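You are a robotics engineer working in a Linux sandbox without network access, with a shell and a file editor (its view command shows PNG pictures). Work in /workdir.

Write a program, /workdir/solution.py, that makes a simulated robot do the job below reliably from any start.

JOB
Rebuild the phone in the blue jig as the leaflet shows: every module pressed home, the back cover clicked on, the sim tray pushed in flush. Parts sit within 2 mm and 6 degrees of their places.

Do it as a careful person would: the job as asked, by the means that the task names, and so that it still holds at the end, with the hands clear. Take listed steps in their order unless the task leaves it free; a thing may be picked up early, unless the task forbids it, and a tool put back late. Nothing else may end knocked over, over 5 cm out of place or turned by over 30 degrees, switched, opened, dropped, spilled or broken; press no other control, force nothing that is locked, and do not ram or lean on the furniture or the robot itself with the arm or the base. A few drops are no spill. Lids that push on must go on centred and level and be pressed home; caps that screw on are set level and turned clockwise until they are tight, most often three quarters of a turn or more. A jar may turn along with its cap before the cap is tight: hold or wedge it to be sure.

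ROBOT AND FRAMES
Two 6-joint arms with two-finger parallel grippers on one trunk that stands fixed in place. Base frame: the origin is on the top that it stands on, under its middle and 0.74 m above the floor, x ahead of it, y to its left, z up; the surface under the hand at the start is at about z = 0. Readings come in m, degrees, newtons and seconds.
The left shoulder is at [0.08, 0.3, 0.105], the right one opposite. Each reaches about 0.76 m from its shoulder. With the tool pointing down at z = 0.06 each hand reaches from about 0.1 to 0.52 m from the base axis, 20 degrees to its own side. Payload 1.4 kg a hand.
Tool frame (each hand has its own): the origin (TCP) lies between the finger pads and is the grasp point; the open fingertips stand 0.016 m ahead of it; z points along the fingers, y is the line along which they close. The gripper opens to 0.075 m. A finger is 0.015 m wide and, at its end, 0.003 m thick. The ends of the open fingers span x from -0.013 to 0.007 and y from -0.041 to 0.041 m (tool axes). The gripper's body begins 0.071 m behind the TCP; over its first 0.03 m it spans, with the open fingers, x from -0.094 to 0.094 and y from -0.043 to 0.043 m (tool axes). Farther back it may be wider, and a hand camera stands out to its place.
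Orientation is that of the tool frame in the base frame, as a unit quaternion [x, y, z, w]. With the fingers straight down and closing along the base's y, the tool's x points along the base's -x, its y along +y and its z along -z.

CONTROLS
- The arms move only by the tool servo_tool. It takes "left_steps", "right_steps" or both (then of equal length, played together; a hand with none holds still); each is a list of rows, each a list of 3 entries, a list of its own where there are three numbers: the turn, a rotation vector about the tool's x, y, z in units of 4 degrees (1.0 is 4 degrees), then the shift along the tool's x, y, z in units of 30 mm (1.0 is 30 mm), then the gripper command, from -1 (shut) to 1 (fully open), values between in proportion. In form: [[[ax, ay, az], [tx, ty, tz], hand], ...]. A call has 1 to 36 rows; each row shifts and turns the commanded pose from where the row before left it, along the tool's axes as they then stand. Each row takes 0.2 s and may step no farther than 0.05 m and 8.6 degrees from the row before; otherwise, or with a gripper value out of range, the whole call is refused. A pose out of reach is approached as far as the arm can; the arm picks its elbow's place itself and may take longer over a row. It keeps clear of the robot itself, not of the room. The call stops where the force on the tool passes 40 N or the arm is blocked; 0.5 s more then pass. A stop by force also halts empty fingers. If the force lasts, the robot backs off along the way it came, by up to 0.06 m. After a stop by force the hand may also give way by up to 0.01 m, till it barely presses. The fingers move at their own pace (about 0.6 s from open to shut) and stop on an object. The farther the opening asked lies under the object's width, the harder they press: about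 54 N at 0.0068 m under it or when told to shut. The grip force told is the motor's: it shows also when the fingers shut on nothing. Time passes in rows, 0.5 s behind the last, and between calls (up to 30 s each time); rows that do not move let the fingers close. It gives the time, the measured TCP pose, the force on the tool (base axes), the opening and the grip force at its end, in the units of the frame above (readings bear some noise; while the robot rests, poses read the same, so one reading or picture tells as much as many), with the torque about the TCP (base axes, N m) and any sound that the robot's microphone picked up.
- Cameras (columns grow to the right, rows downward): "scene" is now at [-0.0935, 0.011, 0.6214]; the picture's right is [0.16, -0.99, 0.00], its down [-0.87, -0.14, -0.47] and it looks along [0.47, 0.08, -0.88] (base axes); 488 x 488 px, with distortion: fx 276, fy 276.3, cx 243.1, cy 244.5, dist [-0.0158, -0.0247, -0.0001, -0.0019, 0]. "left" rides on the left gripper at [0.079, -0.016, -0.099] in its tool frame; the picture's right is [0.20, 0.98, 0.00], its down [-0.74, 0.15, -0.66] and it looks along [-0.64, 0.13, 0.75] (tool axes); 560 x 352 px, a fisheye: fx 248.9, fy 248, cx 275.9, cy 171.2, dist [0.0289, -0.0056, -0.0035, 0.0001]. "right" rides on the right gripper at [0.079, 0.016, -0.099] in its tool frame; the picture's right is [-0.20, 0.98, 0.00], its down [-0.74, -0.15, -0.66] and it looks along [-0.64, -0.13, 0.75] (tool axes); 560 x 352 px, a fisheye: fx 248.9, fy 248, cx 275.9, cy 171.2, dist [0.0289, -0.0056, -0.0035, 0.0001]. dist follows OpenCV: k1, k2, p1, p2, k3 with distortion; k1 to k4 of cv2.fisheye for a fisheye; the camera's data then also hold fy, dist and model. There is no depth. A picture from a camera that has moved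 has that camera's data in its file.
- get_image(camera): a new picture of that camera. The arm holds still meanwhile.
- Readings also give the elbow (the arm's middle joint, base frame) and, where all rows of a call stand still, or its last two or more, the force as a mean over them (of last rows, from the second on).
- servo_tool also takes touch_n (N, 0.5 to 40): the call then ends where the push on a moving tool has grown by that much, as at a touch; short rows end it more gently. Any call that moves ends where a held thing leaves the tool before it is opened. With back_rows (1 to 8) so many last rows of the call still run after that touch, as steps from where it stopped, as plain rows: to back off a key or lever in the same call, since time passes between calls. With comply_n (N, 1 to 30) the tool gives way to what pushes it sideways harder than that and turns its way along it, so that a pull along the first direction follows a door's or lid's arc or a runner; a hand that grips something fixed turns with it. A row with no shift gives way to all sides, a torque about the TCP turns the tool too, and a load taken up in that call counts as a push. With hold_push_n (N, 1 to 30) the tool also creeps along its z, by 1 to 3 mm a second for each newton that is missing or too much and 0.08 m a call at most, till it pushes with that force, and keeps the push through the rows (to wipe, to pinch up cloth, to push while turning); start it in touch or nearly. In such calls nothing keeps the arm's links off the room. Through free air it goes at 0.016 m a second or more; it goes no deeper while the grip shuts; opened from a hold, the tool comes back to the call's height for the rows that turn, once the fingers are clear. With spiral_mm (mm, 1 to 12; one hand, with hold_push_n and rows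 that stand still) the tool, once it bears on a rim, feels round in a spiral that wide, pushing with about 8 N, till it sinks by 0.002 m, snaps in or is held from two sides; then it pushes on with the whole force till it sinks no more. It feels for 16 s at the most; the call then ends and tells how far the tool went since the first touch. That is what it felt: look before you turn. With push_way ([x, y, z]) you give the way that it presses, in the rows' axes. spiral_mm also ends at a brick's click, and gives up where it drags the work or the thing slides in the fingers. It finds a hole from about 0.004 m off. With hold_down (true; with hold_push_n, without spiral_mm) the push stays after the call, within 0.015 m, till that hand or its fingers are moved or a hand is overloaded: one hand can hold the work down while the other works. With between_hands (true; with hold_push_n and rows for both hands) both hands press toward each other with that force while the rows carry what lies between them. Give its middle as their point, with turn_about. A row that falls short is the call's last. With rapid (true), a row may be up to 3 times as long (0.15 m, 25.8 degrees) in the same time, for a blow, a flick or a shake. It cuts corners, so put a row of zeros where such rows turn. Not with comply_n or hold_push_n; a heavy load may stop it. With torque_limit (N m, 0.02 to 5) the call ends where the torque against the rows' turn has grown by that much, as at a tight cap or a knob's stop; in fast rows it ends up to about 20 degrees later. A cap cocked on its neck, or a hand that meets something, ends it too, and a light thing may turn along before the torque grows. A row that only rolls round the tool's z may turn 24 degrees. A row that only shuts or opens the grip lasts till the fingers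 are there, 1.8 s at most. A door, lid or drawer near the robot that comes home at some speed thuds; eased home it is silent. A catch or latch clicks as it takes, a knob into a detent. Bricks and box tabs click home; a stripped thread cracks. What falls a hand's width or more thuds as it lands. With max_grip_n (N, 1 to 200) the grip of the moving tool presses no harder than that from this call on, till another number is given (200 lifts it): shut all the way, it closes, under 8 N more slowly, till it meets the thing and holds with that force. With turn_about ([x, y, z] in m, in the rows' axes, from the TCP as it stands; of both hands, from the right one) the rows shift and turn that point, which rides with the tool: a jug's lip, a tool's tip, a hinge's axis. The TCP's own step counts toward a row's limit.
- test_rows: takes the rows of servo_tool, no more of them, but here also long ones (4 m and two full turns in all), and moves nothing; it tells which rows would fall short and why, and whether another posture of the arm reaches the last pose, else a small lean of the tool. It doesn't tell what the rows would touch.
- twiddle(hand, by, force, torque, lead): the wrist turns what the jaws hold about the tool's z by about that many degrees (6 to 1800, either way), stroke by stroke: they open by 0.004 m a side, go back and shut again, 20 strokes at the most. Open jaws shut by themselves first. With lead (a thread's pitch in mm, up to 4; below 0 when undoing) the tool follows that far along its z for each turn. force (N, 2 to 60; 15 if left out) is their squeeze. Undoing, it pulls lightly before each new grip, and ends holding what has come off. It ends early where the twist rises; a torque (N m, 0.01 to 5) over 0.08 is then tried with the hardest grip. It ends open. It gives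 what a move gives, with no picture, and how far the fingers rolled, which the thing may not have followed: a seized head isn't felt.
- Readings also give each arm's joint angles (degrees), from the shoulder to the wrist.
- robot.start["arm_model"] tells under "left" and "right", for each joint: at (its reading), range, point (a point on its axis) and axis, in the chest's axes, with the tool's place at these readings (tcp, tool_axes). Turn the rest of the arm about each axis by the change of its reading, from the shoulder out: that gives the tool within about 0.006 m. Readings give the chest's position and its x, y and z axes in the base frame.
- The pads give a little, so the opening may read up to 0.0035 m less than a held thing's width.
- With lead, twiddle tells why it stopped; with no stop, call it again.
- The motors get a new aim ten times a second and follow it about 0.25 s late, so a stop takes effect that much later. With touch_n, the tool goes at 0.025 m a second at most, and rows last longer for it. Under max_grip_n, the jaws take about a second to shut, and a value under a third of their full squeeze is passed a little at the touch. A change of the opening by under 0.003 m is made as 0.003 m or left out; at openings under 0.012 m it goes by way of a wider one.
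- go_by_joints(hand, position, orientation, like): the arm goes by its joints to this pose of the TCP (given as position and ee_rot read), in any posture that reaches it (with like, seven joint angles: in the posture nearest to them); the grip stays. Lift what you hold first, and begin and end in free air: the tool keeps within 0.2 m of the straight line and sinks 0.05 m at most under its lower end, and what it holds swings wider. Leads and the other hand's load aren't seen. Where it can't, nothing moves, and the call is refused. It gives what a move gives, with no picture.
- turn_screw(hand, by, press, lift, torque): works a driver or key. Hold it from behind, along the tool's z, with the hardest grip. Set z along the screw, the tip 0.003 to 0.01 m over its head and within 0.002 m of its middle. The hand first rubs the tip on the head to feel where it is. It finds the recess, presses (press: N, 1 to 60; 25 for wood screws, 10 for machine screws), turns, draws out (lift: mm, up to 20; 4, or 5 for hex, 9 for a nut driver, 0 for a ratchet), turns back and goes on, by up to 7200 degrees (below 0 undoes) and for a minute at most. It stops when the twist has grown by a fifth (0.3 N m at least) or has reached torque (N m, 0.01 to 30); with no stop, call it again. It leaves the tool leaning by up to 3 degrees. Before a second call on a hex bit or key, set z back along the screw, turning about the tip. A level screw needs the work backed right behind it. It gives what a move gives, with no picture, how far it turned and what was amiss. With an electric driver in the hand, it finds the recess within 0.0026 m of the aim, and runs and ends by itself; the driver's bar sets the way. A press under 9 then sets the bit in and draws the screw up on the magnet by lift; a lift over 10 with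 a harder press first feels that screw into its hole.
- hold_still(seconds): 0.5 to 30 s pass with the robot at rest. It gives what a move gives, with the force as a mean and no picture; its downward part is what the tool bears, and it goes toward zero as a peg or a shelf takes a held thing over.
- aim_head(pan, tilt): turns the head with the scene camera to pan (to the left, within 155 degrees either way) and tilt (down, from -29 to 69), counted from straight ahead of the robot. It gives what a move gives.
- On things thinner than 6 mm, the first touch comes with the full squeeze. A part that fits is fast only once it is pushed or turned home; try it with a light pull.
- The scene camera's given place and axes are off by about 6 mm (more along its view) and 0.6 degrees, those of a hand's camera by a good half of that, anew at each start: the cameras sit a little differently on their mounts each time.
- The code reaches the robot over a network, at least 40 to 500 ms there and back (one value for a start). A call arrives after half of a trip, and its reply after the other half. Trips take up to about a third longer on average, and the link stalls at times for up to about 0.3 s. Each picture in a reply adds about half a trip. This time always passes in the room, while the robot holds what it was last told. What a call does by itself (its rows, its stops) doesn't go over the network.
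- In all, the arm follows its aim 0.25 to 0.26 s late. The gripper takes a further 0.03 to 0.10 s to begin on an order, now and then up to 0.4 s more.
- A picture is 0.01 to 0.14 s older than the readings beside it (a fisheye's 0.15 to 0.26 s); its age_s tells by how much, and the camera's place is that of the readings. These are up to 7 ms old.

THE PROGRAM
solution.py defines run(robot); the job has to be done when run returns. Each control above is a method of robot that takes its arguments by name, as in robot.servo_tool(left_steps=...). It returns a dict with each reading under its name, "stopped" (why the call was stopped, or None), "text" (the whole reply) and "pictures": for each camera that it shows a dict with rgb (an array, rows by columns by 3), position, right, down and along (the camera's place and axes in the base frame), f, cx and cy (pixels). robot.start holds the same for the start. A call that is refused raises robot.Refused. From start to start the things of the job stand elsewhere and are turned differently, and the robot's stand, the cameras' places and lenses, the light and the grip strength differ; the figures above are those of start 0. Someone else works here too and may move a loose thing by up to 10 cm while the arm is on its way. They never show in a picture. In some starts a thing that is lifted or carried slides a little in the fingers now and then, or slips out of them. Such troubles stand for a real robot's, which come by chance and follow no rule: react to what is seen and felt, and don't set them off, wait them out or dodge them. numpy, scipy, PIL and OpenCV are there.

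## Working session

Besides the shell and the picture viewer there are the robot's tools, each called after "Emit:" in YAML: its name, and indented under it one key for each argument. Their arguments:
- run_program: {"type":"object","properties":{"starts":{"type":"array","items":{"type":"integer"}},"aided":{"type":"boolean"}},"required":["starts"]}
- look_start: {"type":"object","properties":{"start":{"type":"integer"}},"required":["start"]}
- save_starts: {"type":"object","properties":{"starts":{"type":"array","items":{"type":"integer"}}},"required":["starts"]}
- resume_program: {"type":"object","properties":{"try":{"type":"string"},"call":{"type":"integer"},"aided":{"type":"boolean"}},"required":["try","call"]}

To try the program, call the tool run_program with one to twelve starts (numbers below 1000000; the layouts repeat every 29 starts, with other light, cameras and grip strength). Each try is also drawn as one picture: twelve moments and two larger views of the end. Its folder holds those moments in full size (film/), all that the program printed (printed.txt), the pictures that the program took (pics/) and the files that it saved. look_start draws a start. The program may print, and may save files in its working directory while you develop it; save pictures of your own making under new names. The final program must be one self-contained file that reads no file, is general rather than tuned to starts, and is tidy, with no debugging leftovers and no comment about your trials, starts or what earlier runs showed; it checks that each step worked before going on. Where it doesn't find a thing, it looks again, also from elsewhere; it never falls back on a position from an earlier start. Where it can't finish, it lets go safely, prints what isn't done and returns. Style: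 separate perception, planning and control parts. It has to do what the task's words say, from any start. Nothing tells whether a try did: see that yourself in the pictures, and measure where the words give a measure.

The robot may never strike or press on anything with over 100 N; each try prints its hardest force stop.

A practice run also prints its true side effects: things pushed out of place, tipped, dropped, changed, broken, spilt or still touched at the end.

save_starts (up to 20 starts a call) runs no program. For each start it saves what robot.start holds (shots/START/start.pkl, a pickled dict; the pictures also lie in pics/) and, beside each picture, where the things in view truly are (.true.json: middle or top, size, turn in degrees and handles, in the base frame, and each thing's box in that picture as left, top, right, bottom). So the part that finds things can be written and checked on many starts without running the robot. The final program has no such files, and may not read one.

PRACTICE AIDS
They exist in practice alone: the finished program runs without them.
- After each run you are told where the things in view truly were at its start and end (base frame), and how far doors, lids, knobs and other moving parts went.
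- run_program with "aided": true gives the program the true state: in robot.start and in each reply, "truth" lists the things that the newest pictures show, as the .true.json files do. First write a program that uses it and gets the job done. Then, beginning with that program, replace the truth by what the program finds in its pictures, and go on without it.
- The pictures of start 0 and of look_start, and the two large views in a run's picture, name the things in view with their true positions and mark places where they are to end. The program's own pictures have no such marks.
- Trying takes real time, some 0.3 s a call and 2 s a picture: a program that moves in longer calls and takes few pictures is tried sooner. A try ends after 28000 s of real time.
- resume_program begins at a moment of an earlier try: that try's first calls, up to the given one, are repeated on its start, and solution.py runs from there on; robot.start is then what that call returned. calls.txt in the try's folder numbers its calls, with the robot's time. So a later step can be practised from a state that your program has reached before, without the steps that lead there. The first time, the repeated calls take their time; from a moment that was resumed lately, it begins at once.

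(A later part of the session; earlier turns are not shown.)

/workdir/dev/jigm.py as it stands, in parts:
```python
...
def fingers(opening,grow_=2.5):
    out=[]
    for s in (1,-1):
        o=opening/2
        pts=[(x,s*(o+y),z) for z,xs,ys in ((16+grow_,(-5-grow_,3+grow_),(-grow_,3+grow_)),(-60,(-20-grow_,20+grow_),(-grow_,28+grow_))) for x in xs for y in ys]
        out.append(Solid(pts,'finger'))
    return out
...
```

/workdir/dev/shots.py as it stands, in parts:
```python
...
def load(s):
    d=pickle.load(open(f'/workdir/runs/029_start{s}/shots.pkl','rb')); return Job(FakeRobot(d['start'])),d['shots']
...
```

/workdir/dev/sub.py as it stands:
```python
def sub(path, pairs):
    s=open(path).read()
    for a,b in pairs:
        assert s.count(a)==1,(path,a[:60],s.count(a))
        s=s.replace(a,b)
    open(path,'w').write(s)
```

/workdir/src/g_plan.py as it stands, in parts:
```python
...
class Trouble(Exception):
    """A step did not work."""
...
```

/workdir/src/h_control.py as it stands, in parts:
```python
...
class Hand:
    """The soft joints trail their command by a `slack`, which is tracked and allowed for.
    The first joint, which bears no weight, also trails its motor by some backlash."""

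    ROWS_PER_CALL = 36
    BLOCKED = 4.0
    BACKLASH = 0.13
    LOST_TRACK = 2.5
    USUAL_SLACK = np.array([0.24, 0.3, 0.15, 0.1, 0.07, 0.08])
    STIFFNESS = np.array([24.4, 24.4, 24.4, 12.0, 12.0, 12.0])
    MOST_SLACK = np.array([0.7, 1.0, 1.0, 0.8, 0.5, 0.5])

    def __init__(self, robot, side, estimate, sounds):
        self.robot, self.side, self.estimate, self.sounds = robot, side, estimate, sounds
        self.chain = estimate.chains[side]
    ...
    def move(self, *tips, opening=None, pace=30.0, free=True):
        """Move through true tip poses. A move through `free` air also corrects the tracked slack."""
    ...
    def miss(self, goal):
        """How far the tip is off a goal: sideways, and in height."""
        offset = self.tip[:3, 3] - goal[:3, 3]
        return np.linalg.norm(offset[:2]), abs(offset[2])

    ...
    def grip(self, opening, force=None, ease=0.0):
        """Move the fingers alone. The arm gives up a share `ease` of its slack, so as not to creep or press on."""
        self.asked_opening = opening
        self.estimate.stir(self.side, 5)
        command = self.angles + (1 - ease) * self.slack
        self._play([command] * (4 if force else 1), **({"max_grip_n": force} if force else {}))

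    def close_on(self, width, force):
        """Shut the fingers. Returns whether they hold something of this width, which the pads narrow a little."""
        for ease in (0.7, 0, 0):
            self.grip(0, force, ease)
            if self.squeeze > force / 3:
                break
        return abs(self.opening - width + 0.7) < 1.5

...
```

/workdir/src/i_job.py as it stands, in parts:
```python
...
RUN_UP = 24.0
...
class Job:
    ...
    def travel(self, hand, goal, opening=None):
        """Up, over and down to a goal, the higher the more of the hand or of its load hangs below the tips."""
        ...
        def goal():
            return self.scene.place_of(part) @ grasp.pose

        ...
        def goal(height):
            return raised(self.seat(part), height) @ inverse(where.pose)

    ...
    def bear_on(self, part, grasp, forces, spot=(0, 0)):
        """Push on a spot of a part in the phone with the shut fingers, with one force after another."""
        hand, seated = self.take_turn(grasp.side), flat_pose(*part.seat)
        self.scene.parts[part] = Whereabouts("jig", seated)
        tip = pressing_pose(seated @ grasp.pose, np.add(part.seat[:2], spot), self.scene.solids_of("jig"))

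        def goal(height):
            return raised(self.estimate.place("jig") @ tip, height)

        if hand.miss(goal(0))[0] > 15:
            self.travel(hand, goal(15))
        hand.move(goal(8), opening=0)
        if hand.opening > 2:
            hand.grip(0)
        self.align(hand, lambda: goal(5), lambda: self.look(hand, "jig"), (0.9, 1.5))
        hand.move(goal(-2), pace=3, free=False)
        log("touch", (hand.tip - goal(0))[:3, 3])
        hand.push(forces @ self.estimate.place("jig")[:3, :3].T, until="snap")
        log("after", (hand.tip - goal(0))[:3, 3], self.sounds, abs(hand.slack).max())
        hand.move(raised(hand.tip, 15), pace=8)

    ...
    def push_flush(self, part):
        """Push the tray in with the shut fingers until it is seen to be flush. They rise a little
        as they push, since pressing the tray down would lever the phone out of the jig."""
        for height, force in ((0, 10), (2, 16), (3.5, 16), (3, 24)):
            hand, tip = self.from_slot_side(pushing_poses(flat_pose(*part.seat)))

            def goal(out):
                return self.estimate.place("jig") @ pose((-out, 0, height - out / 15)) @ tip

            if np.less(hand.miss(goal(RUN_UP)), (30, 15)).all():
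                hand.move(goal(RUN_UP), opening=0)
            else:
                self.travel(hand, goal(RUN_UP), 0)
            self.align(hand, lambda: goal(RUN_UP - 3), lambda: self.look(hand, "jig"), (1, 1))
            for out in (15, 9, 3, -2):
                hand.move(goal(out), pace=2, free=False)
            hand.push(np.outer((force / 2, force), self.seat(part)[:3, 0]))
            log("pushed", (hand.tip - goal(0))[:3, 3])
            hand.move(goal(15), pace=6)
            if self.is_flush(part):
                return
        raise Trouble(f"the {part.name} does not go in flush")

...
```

```bash
cd /workdir && PYTHONPATH=dev python - <<'E'
from sub import sub
sub('src/h_control.py', [
('''    def close_on(self, width, force):''','''    def shut(self):
        """Shut the empty fingers. With no limit on their force they are quick."""
        for _ in range(3):
            if self.opening < 2 and self.asked_opening == 0:
                return
            self.grip(0, self.NO_LIMIT)
        raise Trouble(f"the {self.side} fingers do not shut")

    def close_on(self, width, force):'''),
("    ROWS_PER_CALL = 36\n","    ROWS_PER_CALL = 36\n    NO_LIMIT = 200\n"),
])
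sub('src/i_job.py', [
('''        if hand.miss(goal(0))[0] > 15:
            self.travel(hand, goal(15))
        hand.move(goal(8), opening=0)
        if hand.opening > 2:
            hand.grip(0)
''','''        hand.shut()
        if hand.miss(goal(0))[0] > 15:
            self.travel(hand, goal(15))
        hand.move(goal(8))
'''),
('''            if np.less(hand.miss(goal(RUN_UP)), (30, 15)).all():
                hand.move(goal(RUN_UP), opening=0)
            else:
                self.travel(hand, goal(RUN_UP), 0)
''','''            hand.shut()
            if np.less(hand.miss(goal(RUN_UP)), (30, 15)).all():
                hand.move(goal(RUN_UP))
            else:
                self.travel(hand, goal(RUN_UP))
'''),
])
E
cat dev/t82.py; grep -h "TROUBLE" runs/03[3-9]*/log.txt runs/04*/log.txt | sed 's/stopped in row [0-9]* //' | cut -c1-130 | sort | uniq -c | sort -rn | head -40
```

```text
"""one line per run: deviations of the final truth from the seats"""
import glob,sys,pickle,re,numpy as np
SEAT={'port board':(0,-57,27),'main board':(0,29,29),'radio shield':(15,37,31),'shield plate':(-10,29,31),'earpiece':(-17,55,28),'small camera':(2,55,28),'large camera':(18,55,28),'vibration motor':(6,-43,28),'loudspeaker':(-14,-43,28),'battery':(-5.5,-12,28),'link strip':(22,-18,30),'back cover':(0,0,31),'sim tray':(-14.7,29,25)}
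for d in sorted(glob.glob('runs/%s*'%sys.argv[1])):
    rec=pickle.load(open(d+'/rec.pkl','rb'))['rec']; last={}; frame=None
    for n,(name,k,r) in enumerate(rec):
        tr=r.get('truth') or []
        f=[t for t in tr if 'phone frame' in t['name'] and 'centre' in t]
        if not f: continue
        f=f[0]; a=np.radians(f['yaw']+90); R=np.array([[np.cos(a),np.sin(a)],[-np.sin(a),np.cos(a)]])
        for t in tr:
            for p in SEAT:
                if p in t['name'] and 'centre' in t and not(p=='battery' and 'phone' not in t['name']):
                    c=np.array(t['centre'])*1000; last[p]=(np.r_[R@(c[:2]-np.array(f['centre'][:2])*1000),c[2]]-SEAT[p],t['tilt'],t['yaw']-f['yaw'],n)
    bad=['%s %s tilt %d yaw %d @%d'%(p,v[0].round(),v[1],v[2],v[3]) for p,v in last.items() if abs(v[0][:2]).max()>1.6 or abs(v[0][2])>0.9 or v[1]>2 or (p not in('vibration motor',) and min(abs((v[2]+45)%90-45),99)>3)]
    print(d[5:],len(rec),'calls','missing',[p for p in SEAT if p not in last] or '', bad or 'ok')
     18 TROUBLE no hand can take the earpiece where it lies
      8 TROUBLE battery row 1 steps farther than a row can; nothing moved
      6 TROUBLE sim tray the left hand did not get through: out of reach
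      6 TROUBLE back cover the back cover is not where it was
      5 TROUBLE battery the battery is nowhere to be seen
      3 TROUBLE vibration motor the vibration motor does not go home
      3 TROUBLE the vibration motor does not go home
      3 TROUBLE sim tray no hand can take the sim tray where it lies
      3 TROUBLE radio shield the radio shield is not where it was
      3 TROUBLE battery the right hand did not get through: (right hand): the held thing left the tool; the commanded pose is now the meas
      3 TROUBLE battery the left hand did not get through: (left hand): the held thing left the tool; the commanded pose is now the measur
      3 TROUBLE battery the battery does not go home
      2 TROUBLE vibration motor the fingers missed the vibration motor
      2 TROUBLE the vibration motor is not where it was
      2 TROUBLE the fingers missed the vibration motor
      2 TROUBLE shield plate the shield plate is not where it was
      2 TROUBLE shield plate no hand can take the shield plate where it lies
      2 TROUBLE no hand can take the vibration motor where it lies
      2 TROUBLE large camera injected drop
      2 TROUBLE battery the fingers missed the battery
      2 TROUBLE battery the battery is not where it was
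      2 TROUBLE back cover the left hand did not get through: (left hand): the held thing left the tool; the commanded pose is now the mea
      1 TROUBLE vibration motor the vibration motor is not where it was
      1 TROUBLE vibration motor the vibration motor is not at its seat
      1 TROUBLE the vibration motor has landed beside its seat
      1 TROUBLE the right hand did not get through: (right hand): the held thing left the tool; the commanded pose is now the measured one
      1 TROUBLE the left hand did not get through: (left hand): the held thing left the tool; the commanded pose is now the measured one
      1 TROUBLE sim tray the fingers missed the sim tray
      1 TROUBLE sim tray injected drop
      1 TROUBLE shield plate injected drop
      1 TROUBLE radio shield the radio shield does not come to lie face up
      1 TROUBLE radio shield the fingers missed the radio shield
      1 TROUBLE radio shield something is in the left hand's way
      1 TROUBLE radio shield injected drop
      1 TROUBLE port board the fingers missed the port board
      1 TROUBLE port board something is in the right hand's way
      1 TROUBLE main board the left hand did not get through: (left hand): the held thing left the tool; the commanded pose is now the mea
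      1 TROUBLE loudspeaker injected drop
      1 TROUBLE link strip injected drop
      1 TROUBLE large camera the large camera does not go home
```

```bash
cd /workdir && cat > dev/t87.py <<'E'
"""things that moved by themselves: fixtures that shifted, or the cover before it was first taken"""
import glob,sys,pickle,numpy as np
for d in sorted(glob.glob('runs/0[2-9]*')):
    try: D=pickle.load(open(d+'/rec.pkl','rb'))
    except Exception: continue
    last={}; out=[]; gripped=False
    for n,(name,k,r) in enumerate([('s',{},D['start'])]+D['rec']):
        hands=[np.array(r[s+'_position']) for s in('left','right') if s+'_position' in r]
        for t in r.get('truth') or []:
            if 'centre' not in t or 'thumb' in t['name']: continue
            c=np.array(t['centre']); p=last.get(t['name'])
            if p is not None and np.linalg.norm(c-p[0])>0.006 and p[1]>0.06: out.append('%s@%d %.0fmm'%(t['name'],n,1000*np.linalg.norm(c-p[0])))
            last[t['name']]=[c,9]
        for v in last.values():
            if hands: v[1]=min(v[1],min(np.linalg.norm((h-v[0])*(1,1,1.5)) for h in hands))
    if out: print(d[5:],out[:5])
E
python dev/t87.py | cut -c1-200 | head -40
```

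```text
020_start1 ['loaded sim tray@1 187mm', 'back cover@1 103mm']
021_start1 ['loaded sim tray@1 192mm', 'back cover@1 103mm', 'loaded sim tray@16 10mm', 'loaded sim tray@24 9mm', 'loaded sim tray@39 10mm']
022_start2 ['port board@15 13mm', 'port board@18 13mm', 'port board@25 6mm', 'main board@55 12mm', 'main board@58 14mm']
022_start5 ['port board@12 12mm', 'port board@15 24mm', 'main board@79 12mm', 'main board@82 28mm', 'radio shield@125 11mm']
022_start8 ['port board@13 12mm', 'port board@16 25mm', 'main board@58 12mm', 'main board@61 18mm', 'radio shield@94 11mm']
022_start9 ['port board@12 11mm', 'port board@15 25mm', 'port board@28 6mm', 'main board@61 13mm', 'main board@64 14mm']
023_start8 ['earpiece@1 115mm', 'vibration motor@1 155mm', 'phone battery@1 155mm', 'main board@1 217mm', 'shield plate@1 174mm']
024_start30 ['port board@17 28mm', 'port board@26 8mm', 'main board@71 9mm', 'radio shield@107 11mm', 'shield plate@139 14mm']
024_start36 ['port board@19 17mm', 'main board@85 13mm', 'radio shield@126 12mm', 'shield plate@160 12mm', 'earpiece@197 11mm']
024_start39 ['port board@18 14mm', 'port board@29 8mm', 'main board@56 13mm', 'main board@67 7mm', 'radio shield@94 11mm']
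024_start43 ['port board@18 18mm', 'port board@31 7mm', 'main board@58 20mm', 'radio shield@97 13mm', 'shield plate@156 14mm']
025_start30 ['vibration motor@1 171mm', 'phone battery@1 194mm', 'loaded sim tray@1 186mm', 'main board@1 234mm', 'shield plate@1 177mm']
026_start39 ['vibration motor@1 172mm', 'phone battery@1 164mm', 'loaded sim tray@1 119mm', 'main board@1 179mm', 'shield plate@1 129mm']
027_start32 ['back cover@206 94mm']
027_start33 ['link strip@277 34mm']
027_start35 ['loudspeaker@15 34mm', 'loaded sim tray@29 28mm', 'shield plate@29 11mm', 'earpiece@98 9mm', 'link strip@117 17mm']
028_start40 ['port board@17 21mm', 'port board@45 6mm', 'main board@71 15mm', 'earpiece@129 10mm', 'radio shield@161 8mm']
028_start41 ['port board@19 19mm', 'port board@37 6mm', 'main board@92 6mm', 'main board@97 12mm', 'shield plate@195 13mm']
029_start44 ['main board@47 70mm', 'radio shield@74 43mm', 'shield plate@101 28mm', 'small camera@152 33mm', 'small camera@178 9mm']
029_start45 ['port board@19 116mm', 'loaded sim tray@54 17mm', 'back cover@123 74mm', 'earpiece@146 191mm', 'earpiece@148 9mm']
029_start46 ['port board@16 219mm', 'shield plate@87 16mm', 'earpiece@118 29mm', 'loudspeaker@231 65mm', 'link strip@232 10mm']
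029_start47 ['port board@19 7mm', 'radio shield@77 81mm', 'shield plate@103 185mm', 'shield plate@105 13mm', 'small camera@155 221mm']
030_start59 ['port board@17 27mm', 'port board@28 7mm', 'main board@58 21mm', 'radio shield@101 13mm', 'shield plate@132 12mm']
030_start61 ['port board@18 16mm', 'port board@28 7mm', 'main board@54 21mm', 'radio shield@105 12mm', 'shield plate@136 13mm']
030_start62 ['port board@28 9mm', 'port board@47 8mm', 'main board@78 14mm', 'radio shield@147 12mm', 'shield plate@190 10mm']
030_start64 ['port board@18 16mm', 'port board@40 8mm', 'main board@66 15mm', 'radio shield@100 12mm', 'shield plate@131 12mm']
030_start65 ['port board@16 18mm', 'port board@20 7mm', 'main board@49 13mm', 'radio shield@83 12mm', 'shield plate@120 12mm']
030_start71 ['port board@27 10mm', 'port board@54 8mm', 'main board@87 16mm', 'radio shield@124 14mm', 'shield plate@168 13mm']
031_start58 ['port board@17 13mm', 'port board@22 7mm', 'shield plate@47 12mm', 'main board@101 10mm', 'radio shield@146 11mm']
031_start60 ['port board@23 11mm', 'port board@30 6mm', 'main board@64 16mm', 'radio shield@106 11mm', 'shield plate@136 14mm']
031_start66 ['port board@16 29mm', 'port board@25 7mm', 'main board@54 20mm', 'radio shield@87 13mm', 'shield plate@119 13mm']
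031_start69 ['port board@16 16mm', 'port board@24 7mm', 'main board@56 16mm', 'radio shield@87 10mm', 'shield plate@118 12mm']
031_start70 ['port board@20 15mm', 'port board@36 6mm', 'main board@67 13mm', 'radio shield@104 12mm', 'shield plate@138 11mm']
031_start72 ['port board@36 14mm', 'port board@51 7mm', 'main board@76 23mm', 'radio shield@109 16mm', 'shield plate@139 11mm']
031_start73 ['port board@26 11mm', 'port board@32 7mm', 'main board@56 18mm', 'main board@63 6mm', 'radio shield@89 13mm']
031_start74 ['port board@16 16mm', 'port board@30 7mm', 'main board@63 21mm', 'radio shield@94 13mm', 'shield plate@131 7mm']
031_start75 ['port board@20 28mm', 'port board@55 6mm', 'back cover@58 54mm', 'back cover@59 35mm', 'main board@85 10mm']
031_start76 ['port board@16 14mm', 'port board@25 8mm', 'main board@51 23mm', 'radio shield@82 13mm', 'shield plate@110 12mm']
031_start77 ['port board@16 20mm', 'port board@26 7mm', 'main board@62 12mm', 'radio shield@94 13mm', 'shield plate@126 12mm']
031_start91 ['port board@21 9mm', 'port board@25 7mm', 'main board@54 12mm', 'radio shield@87 16mm', 'shield plate@119 11mm']
```

```bash
cd /workdir && cat > dev/t87.py <<'E'
"""things that moved by themselves before a hand was ever near them"""
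import glob,sys,pickle,numpy as np
N=0
for d in sorted(glob.glob('runs/0[2-9]*')):
    try: D=pickle.load(open(d+'/rec.pkl','rb'))
    except Exception: continue
    if D.get('first_pic'): continue
    last={}; out=[]; near=set(); N+=1
    for n,(name,k,r) in enumerate([('s',{},D['start'])]+D['rec']):
        hands=[np.array(r[s+'_position']) for s in('left','right') if s+'_position' in r]
        for t in r.get('truth') or []:
            if 'centre' not in t or 'thumb' in t['name']: continue
            c=np.array(t['centre']); p=last.get(t['name'])
            if p is not None and np.linalg.norm(c-p[0])>0.012 and (t['name'] not in near): out.append('%s@%d(%d) %.0fmm t=%s'%(t['name'],n,p[1],1000*np.linalg.norm(c-p[0]),r.get('clock')))
            last[t['name']]=[c,n]
        for k,v in last.items():
            if hands and 'rest' not in k and 'jig' not in k and min(np.linalg.norm(h-v[0]) for h in hands)<0.03: near.add(k)
    if out: print(d[5:],out[:4])
print(N)
E
python dev/t87.py | cut -c1-220 | head -30
```

```text
020_start1 ['loaded sim tray@1(0) 187mm t=872.2', 'back cover@1(0) 103mm t=872.2']
021_start1 ['loaded sim tray@1(0) 192mm t=860.9', 'back cover@1(0) 103mm t=860.9']
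022_start8 ['back cover@437(436) 12mm t=555.9', 'back cover@438(437) 32mm t=559.1', 'loaded sim tray@505(504) 110mm t=655.0']
027_start32 ['back cover@206(205) 94mm t=248.9']
027_start35 ['loudspeaker@15(14) 34mm t=25.8', 'loaded sim tray@29(28) 28mm t=42.8', 'link strip@117(116) 17mm t=136.8']
029_start45 ['loaded sim tray@54(53) 17mm t=71.0', 'back cover@123(122) 74mm t=161.8']
029_start47 ['back cover@308(307) 39mm t=454.0', 'loaded sim tray@338(337) 27mm t=496.4', 'loaded sim tray@339(338) 208mm t=499.1', 'loaded sim tray@340(339) 22mm t=500.2']
031_start58 ['shield plate@47(46) 12mm t=75.0']
031_start66 ['back cover@484(483) 12mm t=574.4', 'back cover@485(484) 35mm t=576.0', 'back cover@486(485) 44mm t=578.6', 'loaded sim tray@535(534) 12mm t=641.9']
031_start75 ['back cover@58(57) 54mm t=66.5', 'back cover@59(58) 35mm t=67.5']
031_start76 ['back cover@393(392) 12mm t=441.1', 'back cover@394(393) 37mm t=442.6', 'back cover@395(394) 154mm t=446.6', 'loaded sim tray@429(428) 12mm t=483.8']
035_start48 ['phone leaflet@368(340) 104mm t=787.9', 'phone leaflet@608(607) 15mm t=1563.9']
036_start92 ['back cover@420(419) 36mm t=505.7', 'back cover@421(420) 116mm t=511.9']
036_start95 ['back cover@554(553) 12mm t=741.3', 'back cover@555(554) 37mm t=743.1', 'back cover@556(555) 49mm t=745.9']
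037_start90 ['back cover@528(527) 61mm t=888.5']
037_start92 ['back cover@708(707) 13mm t=960.0', 'back cover@709(708) 35mm t=961.6', 'back cover@710(709) 118mm t=967.8']
039_start124 ['back cover@531(530) 40mm t=624.8', 'back cover@532(531) 48mm t=627.4', 'loaded sim tray@584(583) 13mm t=694.2', 'loaded sim tray@585(584) 26mm t=695.6']
039_start134 ['back cover@531(530) 12mm t=746.2', 'back cover@532(531) 36mm t=747.9', 'back cover@533(532) 153mm t=752.0', 'loaded sim tray@573(572) 12mm t=801.8']
045_start208 ['back cover@504(503) 37mm t=619.8', 'back cover@505(504) 113mm t=626.0']
109
```

```bash
cd /workdir && grep -E "#5[5-9] |#60 " runs/031_start75/log.txt | cut -c1-160; grep -E "^==" runs/031_start75/log.txt | sed -n 1,12p | cut -c1-80;  grep -E "#20[4-7] " runs/027_start32/log.txt | cut -c1-160; grep -E "^==" runs/027_start32/log.txt | awk -F'[@ ]' '$3>185 && $3<225' | cut -c1-80; grep -B6 "back cover is not where" runs/03[6-9]*/log.txt | grep -E "L[0-9]+ " | cut -c1-190 | head
```

```text
   #55 servo right rows 1  t=63.8 F=[-1.4, -0.9, 0.0] op=15.6 gf=0.0 
   #56 servo right rows 3  t=65.0 F=[-1.4, -0.5, -0.2] op=15.6 gf=0.1 
   #57 picture 13 right
   #58 servo right rows 2  t=66.5 F=[4.8, 5.6, 0.9] op=0.0 gf=9.5 
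   #59 servo right rows 2  t=67.5 F=[-1.8, -1.6, -0.7] op=0.0 gf=9.7 
   #60 servo right rows 2  t=68.5 F=[1.1, 0.9, -0.2] op=0.0 gf=9.3 
== @0 begin wall 2
== @2 survey wall 8
== @3 fit_in port board wall 19
== @3 fetch port board wall 19
== @3 choose port board  wall 19
== @4 pick port board right yaw 0 pitch 0 cost 2.6 wall 22
== @16 lay_in port board wall 47
== @57 press port board right yaw 0 pitch 0 cost 2.6 wall 133
== @71 fit_in main board wall 156
== @71 fetch main board wall 156
== @71 choose main board  wall 156
== @73 pick main board left yaw 0 pitch 0 cost 0.0 wall 162
   #204 servo right rows 9  t=246.7 F=[-0.1, 1.0, 0.6] op=73.9 gf=0.0 
   #205 picture 53 right
   #206 servo right rows 3  t=248.9 F=[0.1, -0.2, 1.0] op=73.9 gf=0.0 
   #207 picture 54 right
== @202 fetch back cover wall 259
== @202 choose back cover  wall 259
== @203 pick back cover right yaw 90 pitch 0 cost 2.9 wall 259
== @208 fetch sim tray wall 267
== @208 choose sim tray  wall 267
== @211 pick sim tray left yaw 0 pitch 30 cost 0.0 wall 271
runs/037_start90/log.txt-L137 bac m0.91 s4.1 jump [-0.2  0.2 -1.1] tip [-1.8  0.5 51.2] TRUE [178. -81.   4.] 7 tilt 0
runs/037_start90/log.txt-L138 bac m0.38 s4.1 jump [0. 0. 0.] tip [-0.1 -0.5 14. ] TRUE [ 165. -141.    4.] 5 tilt 0
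runs/037_start90/log.txt-L139 bac m0.39 s4.1 jump [0. 0. 0.] tip [-0.1 -0.5 14. ] TRUE [ 165. -141.    4.] 5 tilt 0
runs/039_start126/log.txt-L146 bac m0.26 s1.7 jump [0. 0. 0.] tip [  1.6 -25.8  52.8] TRUE [424.  -8.   4.] 177 tilt 0
runs/039_start126/log.txt-L147 bac m0.27 s1.7 jump [0. 0. 0.] tip [  1.6 -25.8  52.8] TRUE [424.  -8.   4.] 177 tilt 0
```

```bash
cd /workdir && sed -n 1,60p src/a_geometry.py && sed -n 72,150p src/e_estimate.py && cat src/d_search.py
```

```text
from dataclasses import dataclass, replace
from itertools import islice, product

import cv2
import numpy as np
import scipy.sparse as sparse
from scipy.optimize import least_squares
from scipy.spatial import ConvexHull
from scipy.spatial.transform import Rotation


# ----------------------------------------------------------------------------
# Geometry. Lengths are in mm, angles in degrees, poses are 4 x 4 matrices.
# ----------------------------------------------------------------------------

def pose(shift=(0, 0, 0), turn=(0, 0, 0)):
    """Pose from a shift and a rotation vector."""
    result = np.eye(4)
    result[:3, :3] = Rotation.from_rotvec(turn, degrees=True).as_matrix()
    result[:3, 3] = shift
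    return result


def flat_pose(x, y, z=0.0, yaw=0.0):
    return pose((x, y, z), (0, 0, yaw))


def hand_pose(point, yaw, pitch=0.0):
    """Fingers down at a point. At yaw 0 they close along y and the camera looks toward +x;
    a positive pitch leans the fingers the way the camera looks."""
    return flat_pose(*point, yaw) @ pose(turn=(0, 180 - pitch, 0))


def inverse(frame):
    result = np.eye(4)
    result[:3, :3] = frame[:3, :3].T
    result[:3, 3] = -frame[:3, :3].T @ frame[:3, 3]
    return result


def carry(frame, points):
    return np.asarray(points, float) @ frame[:3, :3].T + frame[:3, 3]


def turn_of(frame):
    return Rotation.from_matrix(frame[..., :3, :3]).as_rotvec(degrees=True)


def twist_of(frame):
    """Shift and rotation vector of a pose, as six numbers."""
    return np.r_[frame[:3, 3], turn_of(frame)]


def yaw_of(frame):
    return np.degrees(np.arctan2(frame[1, 0] - frame[0, 1], frame[0, 0] + frame[1, 1]))


def tilt_of(frame):
    return np.degrees(np.arccos(np.clip(frame[2, 2], -1, 1)))

    ARM_DOUBT = np.r_[[1.5] * 3, [2.5] * 3, 3, 3, 3, 0.8, 0.8, 0.3, 1.5, 1.5, 1.5, 0.4, 0.4, 0.4]
    PLAY = np.array([0.5, 0.5, 0.3, 0.18, 0.18, 0.18])
    MOST_SURPRISE = 8.0

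    def __init__(self, chains):
        self.chains = chains
        things = [*FIXTURES, *(part.name for part in LEAFLET_ORDER)]
        sizes = {**dict.fromkeys(chains, 24), **dict.fromkeys(things, 4)}
        ends = np.cumsum(list(sizes.values()))
        self.slots = {name: np.arange(end - size, end) for (name, size), end in zip(sizes.items(), ends)}
        self.state = np.zeros(ends[-1])
        self.covariance = np.diag(np.r_[np.tile(np.r_[self.ARM_DOUBT, self.PLAY], len(chains)), np.ones(4 * len(things))] ** 2)

    def put(self, fixture, place, doubt=10.0):
        """Start anew with a fixture at a place that is known to some mm."""
        slot = self.slots[fixture]
        self.state[slot] = place[0, 3], place[1, 3], 0, yaw_of(place)
        self.covariance[slot] = self.covariance[:, slot] = 0
        self.covariance[slot, slot] = np.square([doubt, doubt, 0.3, 2.5])

    def place(self, fixture, state=None):
        return flat_pose(*(self.state if state is None else state)[self.slots[fixture]])

    def _errors(self, side, state=None):
        offsets, foot, tip, play = (self.state if state is None else state)[self.slots[side]].reshape(4, 6)
        base = pose(self.chains[side].points[0])
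        return offsets, base @ pose(foot[:3], foot[3:]) @ inverse(base), TIP_IN_TOOL @ pose(*(tip + play).reshape(2, 3))

    def tip(self, side, angles, state=None):
        """True pose of the fingertips at these joint readings."""
        offsets, foot, tip = self._errors(side, state)
        return foot @ self.chains[side].forward(angles + offsets) @ tip

    def angles(self, side, tips):
        """Joint readings at which the fingertips truly are at these poses."""
        offsets, foot, tip = self._errors(side)
        return self.chains[side].solve(inverse(foot) @ np.asarray(tips) @ inverse(tip)) - offsets

    def stir(self, side, distance):
        """A move of this length renews the play, the more the longer it is."""
        play, kept = self.slots[side][-6:], np.exp(-(distance / 40) ** 2)
        self.state[play] *= kept
        self.covariance[play] *= kept
        self.covariance[:, play] *= kept
        self.covariance[play, play] += max(1 - kept ** 2, 0.5) * self.PLAY ** 2

    def _linearise(self, side, angles, fixture, seen):
        def misfit(state):
            return twist_of(inverse(self.tip(side, angles, state)) @ self.place(fixture, state) @ seen)
        error, slope = misfit(self.state), np.zeros((6, len(self.state)))
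        for index in np.r_[self.slots[side], self.slots[fixture]]:
            slope[:, index] = (misfit(self.state + 0.01 * (np.arange(len(self.state)) == index)) - error) / 0.01
        return error, slope

    def doubt(self, side, angles, fixture):
        """Standard deviations of the tip's shift and turn relative to a fixture."""
        _, slope = self._linearise(side, angles, fixture, inverse(self.place(fixture)) @ self.tip(side, angles))
        return np.sqrt(np.diag(slope @ self.covariance @ slope.T))

    def observe(self, side, angles, fixture, seen, noise):
        """Take in the tip's pose in a fixture's frame, with its covariance in the tip's axes.
        A pose far from the expected one means that the fixture has moved."""
        error, slope = self._linearise(side, angles, fixture, seen)
        surprise = np.sqrt(error @ np.linalg.solve(slope @ self.covariance @ slope.T + noise, error))
        self.surprise = surprise  # dev
        if surprise > self.MOST_SURPRISE:
            self.put(fixture, self.place(fixture))
        before = self.state.copy()
        for _ in range(2):
            error, slope = self._linearise(side, angles, fixture, seen)
            error += slope @ (before - self.state)
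            gain = self.covariance @ slope.T @ np.linalg.inv(slope @ self.covariance @ slope.T + noise)
            self.state = before - gain @ error
        self.covariance -= gain @ slope @ self.covariance
        self.covariance = (self.covariance + self.covariance.T) / 2


def camera_pose(picture):
    """Where a picture says that its camera was."""
    result = np.eye(4)
    result[:3, :3] = Rotation.from_matrix(np.c_[picture["right"], picture["down"], picture["along"]]).as_matrix()
    result[:3, 3] = np.multiply(picture["position"], 1000)
    return result


def top_view(lens, image, camera, area, height, cell):
    """The picture laid onto a level plane: rows run along y, columns along x."""
    x, y = np.meshgrid(np.arange(area[0], area[1], cell), np.arange(area[2], area[3], cell))
    points = carry(inverse(camera), np.stack([x, y, np.full(x.shape, height)], -1))
    pixels = lens.project(points).astype(np.float32)
    inside = cv2.remap(lens.usable.astype(np.uint8), pixels, None, cv2.INTER_NEAREST) * (points[..., 2] > 0)
    return cv2.remap(image, pixels, None, cv2.INTER_LINEAR, borderMode=cv2.BORDER_REPLICATE), inside > 0, pixels


def top_drawing(solids, cell):
    """A model seen from straight above, in the layout of `top_view`, and where it has features."""
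    radius = max(np.linalg.norm(solid.points[:, :2], axis=1).max() for solid in solids)
    half, distance = int(radius / cell) + 6, 5000.0
    lens = Lens({"f": distance / cell, "fy": distance / cell, "cx": half, "cy": half, "dist": np.zeros(5),
                 "model": "plain", "rgb": np.empty((2 * half + 1, 2 * half + 1))})
    drawing = Drawing(lens, [Body(solids, pose((0, 0, distance), (180, 0, 0)))], (slice(0, 2 * half + 1),) * 2)
    return drawing.paint()[::-1], grow(drawing.share([0])[::-1] > 0, 3)


def propose_places(lens, image, camera, solids, area, height, cell, count):
    """Likeliest places (x, y, yaw) of a model lying level in an area, best first."""
    drawn, outline = top_drawing(solids, cell)
    half = len(drawn) // 2
    wider = np.add(area, np.multiply([-1, 1, -1, 1], half * cell))
    seen, inside, _ = top_view(lens, image, camera, wider, height, cell)
    seen, drawn = texture(seen, 1, 6.0) * inside[..., None], texture(drawn, 1, 6.0) * outline[..., None]
    energy, own = (seen ** 2).sum(-1), (drawn ** 2).sum()
    yaws = np.linspace(-180, 180, 4 * max(6, half // 2), endpoint=False)
    scores = []
    for yaw in yaws:
        turn = cv2.getRotationMatrix2D((half, half), -yaw, 1)
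        tile, shape = (cv2.warpAffine(layer, turn, outline.shape) for layer in (drawn, outline.astype(np.float32)))
        power = cv2.matchTemplate(energy, shape, cv2.TM_CCORR).clip(0)
        scores.append(cv2.matchTemplate(seen, tile, cv2.TM_CCORR) / np.sqrt(own * (power + 0.2 * own)))
    scores, places, near = np.array(scores), [], max(2, half // 4)
    for _ in range(count):
        turn, row, column = np.unravel_index(scores.argmax(), scores.shape)
        places.append((area[0] + column * cell, area[2] + row * cell, yaws[turn], scores.max()))
        scores[abs(wrap(yaws - yaws[turn])) < 50, max(row - near, 0):row + near, max(column - near, 0):column + near] = -1
    return places


def tones(colours):
    """Brightness and two hues, on a logarithmic scale."""
    return np.log(np.float32(colours) + 15) @ np.float32([[1 / 3, 1, 0.5], [1 / 3, -1, 0.5], [1 / 3, 0, -1]])


class Backdrop:
    """A picture set against a drawing of all that is known to be there. It tells
    for each pixel how much likelier it is to show a face of some other colour."""

    OWN_SPREAD = np.float32([0.14, 0.035, 0.04])
    OTHER_SPREAD = np.float32([0.2, 0.055, 0.07])
    SHADES = {True: (0.7, 1.0, 1.35), False: (0.3, 0.45, 0.7)}
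    GLARES = (0, 25, 60, 130)
    CHANCE = 4.0

    def __init__(self, lens, image, bodies):
        whole = slice(0, lens.height), slice(0, lens.width)
        drawing = Drawing(lens, bodies, whole)
        self.lens, self.seen, self.known = lens, tones(image), {}
        self.visible = visible_area(lens, drawing, bodies, whole, 2)
        self.nearness = drawing.nearness[::lens.FINE, ::lens.FINE]
        patch = np.where(self.visible, drawing.patch[::lens.FINE, ::lens.FINE], -1)
        gain = np.median(image[patch == 0], 0) / COLOURS["table"]
        usual = colours = drawing.colours * gain
        light = np.ones(patch.shape + (1,), np.float32)
        for _ in range(2):
            found = np.array([np.median(np.vstack([(image / light)[patch == index], *[colour] * 9]), 0)
                              for index, colour in enumerate(usual)])
            level = (found.sum(1, keepdims=True) / usual.sum(1, keepdims=True)).clip(0.5, 1.6)
            colours = found.clip(0.82 * level * usual, 1.22 * level * usual)
            drawn = soften(drawing.paint(colours), 0.9)
            apart = self.seen - tones(drawn * light)
            weight = self.visible * np.exp(-((apart / (0.5, 0.06, 0.06)) ** 2).sum(-1) / 2).astype(np.float32)
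            light = light * np.exp(soften(weight * apart[..., 0], 20) / (soften(weight, 20) + 0.01))[..., None]
        self.light, expected = light * gain, tones(drawn * light)
        self.strange = np.float32((image + 20) * ((gain * COLOURS["table"] + 20) / (drawn + 20)) ** 0.7 - 20)
        likeness = []
        for shift in product((-2, 0, 2), repeat=2):
            apart = self.seen - np.roll(expected, shift, (0, 1))
            apart[..., 0] /= np.where(apart[..., 0] < 0, 2, 1)
            likeness.append(self._density(apart, self.OWN_SPREAD))
        self.likeness = np.log(np.max(likeness, 0) + self.CHANCE)

    @staticmethod
    def _density(apart, spread):
        return np.exp(-np.square(apart / spread).sum(-1) / 2) / spread.prod() / 15.7

    def odds(self, colour, upward):
        if (colour, upward) not in self.known:
            looks = [np.multiply(COLOURS[colour], shade) + glare for shade in self.SHADES[upward] for glare in self.GLARES]
            density = np.mean([self._density(self.seen - tones((look * self.light).clip(0, 255)), self.OTHER_SPREAD) for look in looks], 0)
            self.known[colour, upward] = np.float32(self.visible * (np.log(density + self.CHANCE / 4) - self.likeness + 0.7))
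        return self.known[colour, upward]

    def salience(self, solids):
        return np.max([self.odds(solid.colour, upward) for solid in solids for upward in (True, False)], 0)

    def spots(self, camera, part, area, count):
        """Pixels around which there is a blot of a part's colours and about its size, best first."""
        radius = np.sqrt(part.size[0] * part.size[1]) / 2
        seen, inside, pixels = top_view(self.lens, self.salience(part.solids).clip(0), camera, area, 15, radius / 4)
        blots = soften(seen * inside, 2.5) - 0.8 * soften(seen * inside, 7)
        peaks = np.argwhere((blots == cv2.dilate(blots, np.ones((7, 7), np.uint8))) & (blots > 0.03))
        return [pixels[tuple(peak)] for peak in sorted(peaks, key=lambda peak: -blots[tuple(peak)])[:count]]

    def guesses(self, camera, part, spot):
        """For each way of lying, the pose near a pixel that suits the picture best, with a score."""
        column, row = spot.round().astype(int).clip(3)
        ray = camera[:3, :3] @ self.lens.rays(spot)
        distance = 1 / max(self.nearness[row - 3:row + 4, column - 3:column + 4].max(), -ray[2] / camera[2, 3])
        extent = part.size.max() * self.lens.focal[0] / distance
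        scale = max(1, int(extent / 22))
        lens, reach, maps = self.lens.reduced(scale), int(0.4 * extent / scale) + 2, {}
        found = []
        for lie in part.lies:
            period = part.symmetry if abs(lie[2, 2]) > 0.5 else 360
            middle = camera[:3, 3] + ray * (distance + (lie @ part.centre)[2, 3] / ray[2])
            options = []
            for yaw in np.arange(0, period, 15):
                place = flat_pose(*middle, yaw) @ at_height(lie @ part.centre, 0) @ inverse(part.centre)
                bodies = [Body(part.solids, inverse(camera) @ place)]
                window = window_of(lens, bodies, 1)
                if min(side.stop - side.start for side in window) < 3:
                    continue
                drawing, scores = Drawing(lens, bodies, window, inverse(camera)[:3, 2]), 0
                for face in {key[1:3] for key in drawing.keys[1:]}:
                    if face not in maps:
                        odds = self.odds(*face)[:lens.height * scale, :lens.width * scale]
                        maps[face] = np.pad(cv2.resize(odds, (lens.width, lens.height), interpolation=cv2.INTER_AREA), reach)
                    share = drawing.coarse(np.array([key[1:3] == face for key in drawing.keys])[drawing.patch])
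                    area = maps[face][window[0].start:window[0].stop + 2 * reach, window[1].start:window[1].stop + 2 * reach]
                    scores = scores + cv2.matchTemplate(area, share, cv2.TM_CCORR)
                _, score, _, shift = cv2.minMaxLoc(np.float32(scores))
                other = camera[:3, :3] @ self.lens.rays(spot + (np.array(shift) - reach) * scale)
                options.append((score * (scale * distance / self.lens.focal[0]) ** 2,
                                pose((middle[2] - camera[2, 3]) * (other / other[2] - ray / ray[2])) @ place))
            found += sorted(options, key=lambda option: -option[0])[:1]
        return found

    def spill(self, bodies):
        """How much of the last body's main colour there is around it: little for a thing, much for a patch of a larger one."""
        window = window_of(self.lens, bodies[-1:], 8)
        inside = Drawing(self.lens, bodies, window).share([len(bodies) - 1]) > 0.2
        around = grow(inside, 5) & ~grow(inside, 2)
        return self.salience(bodies[-1].solids[:1])[window][around].clip(0).sum() / (around.sum() + 1)
```

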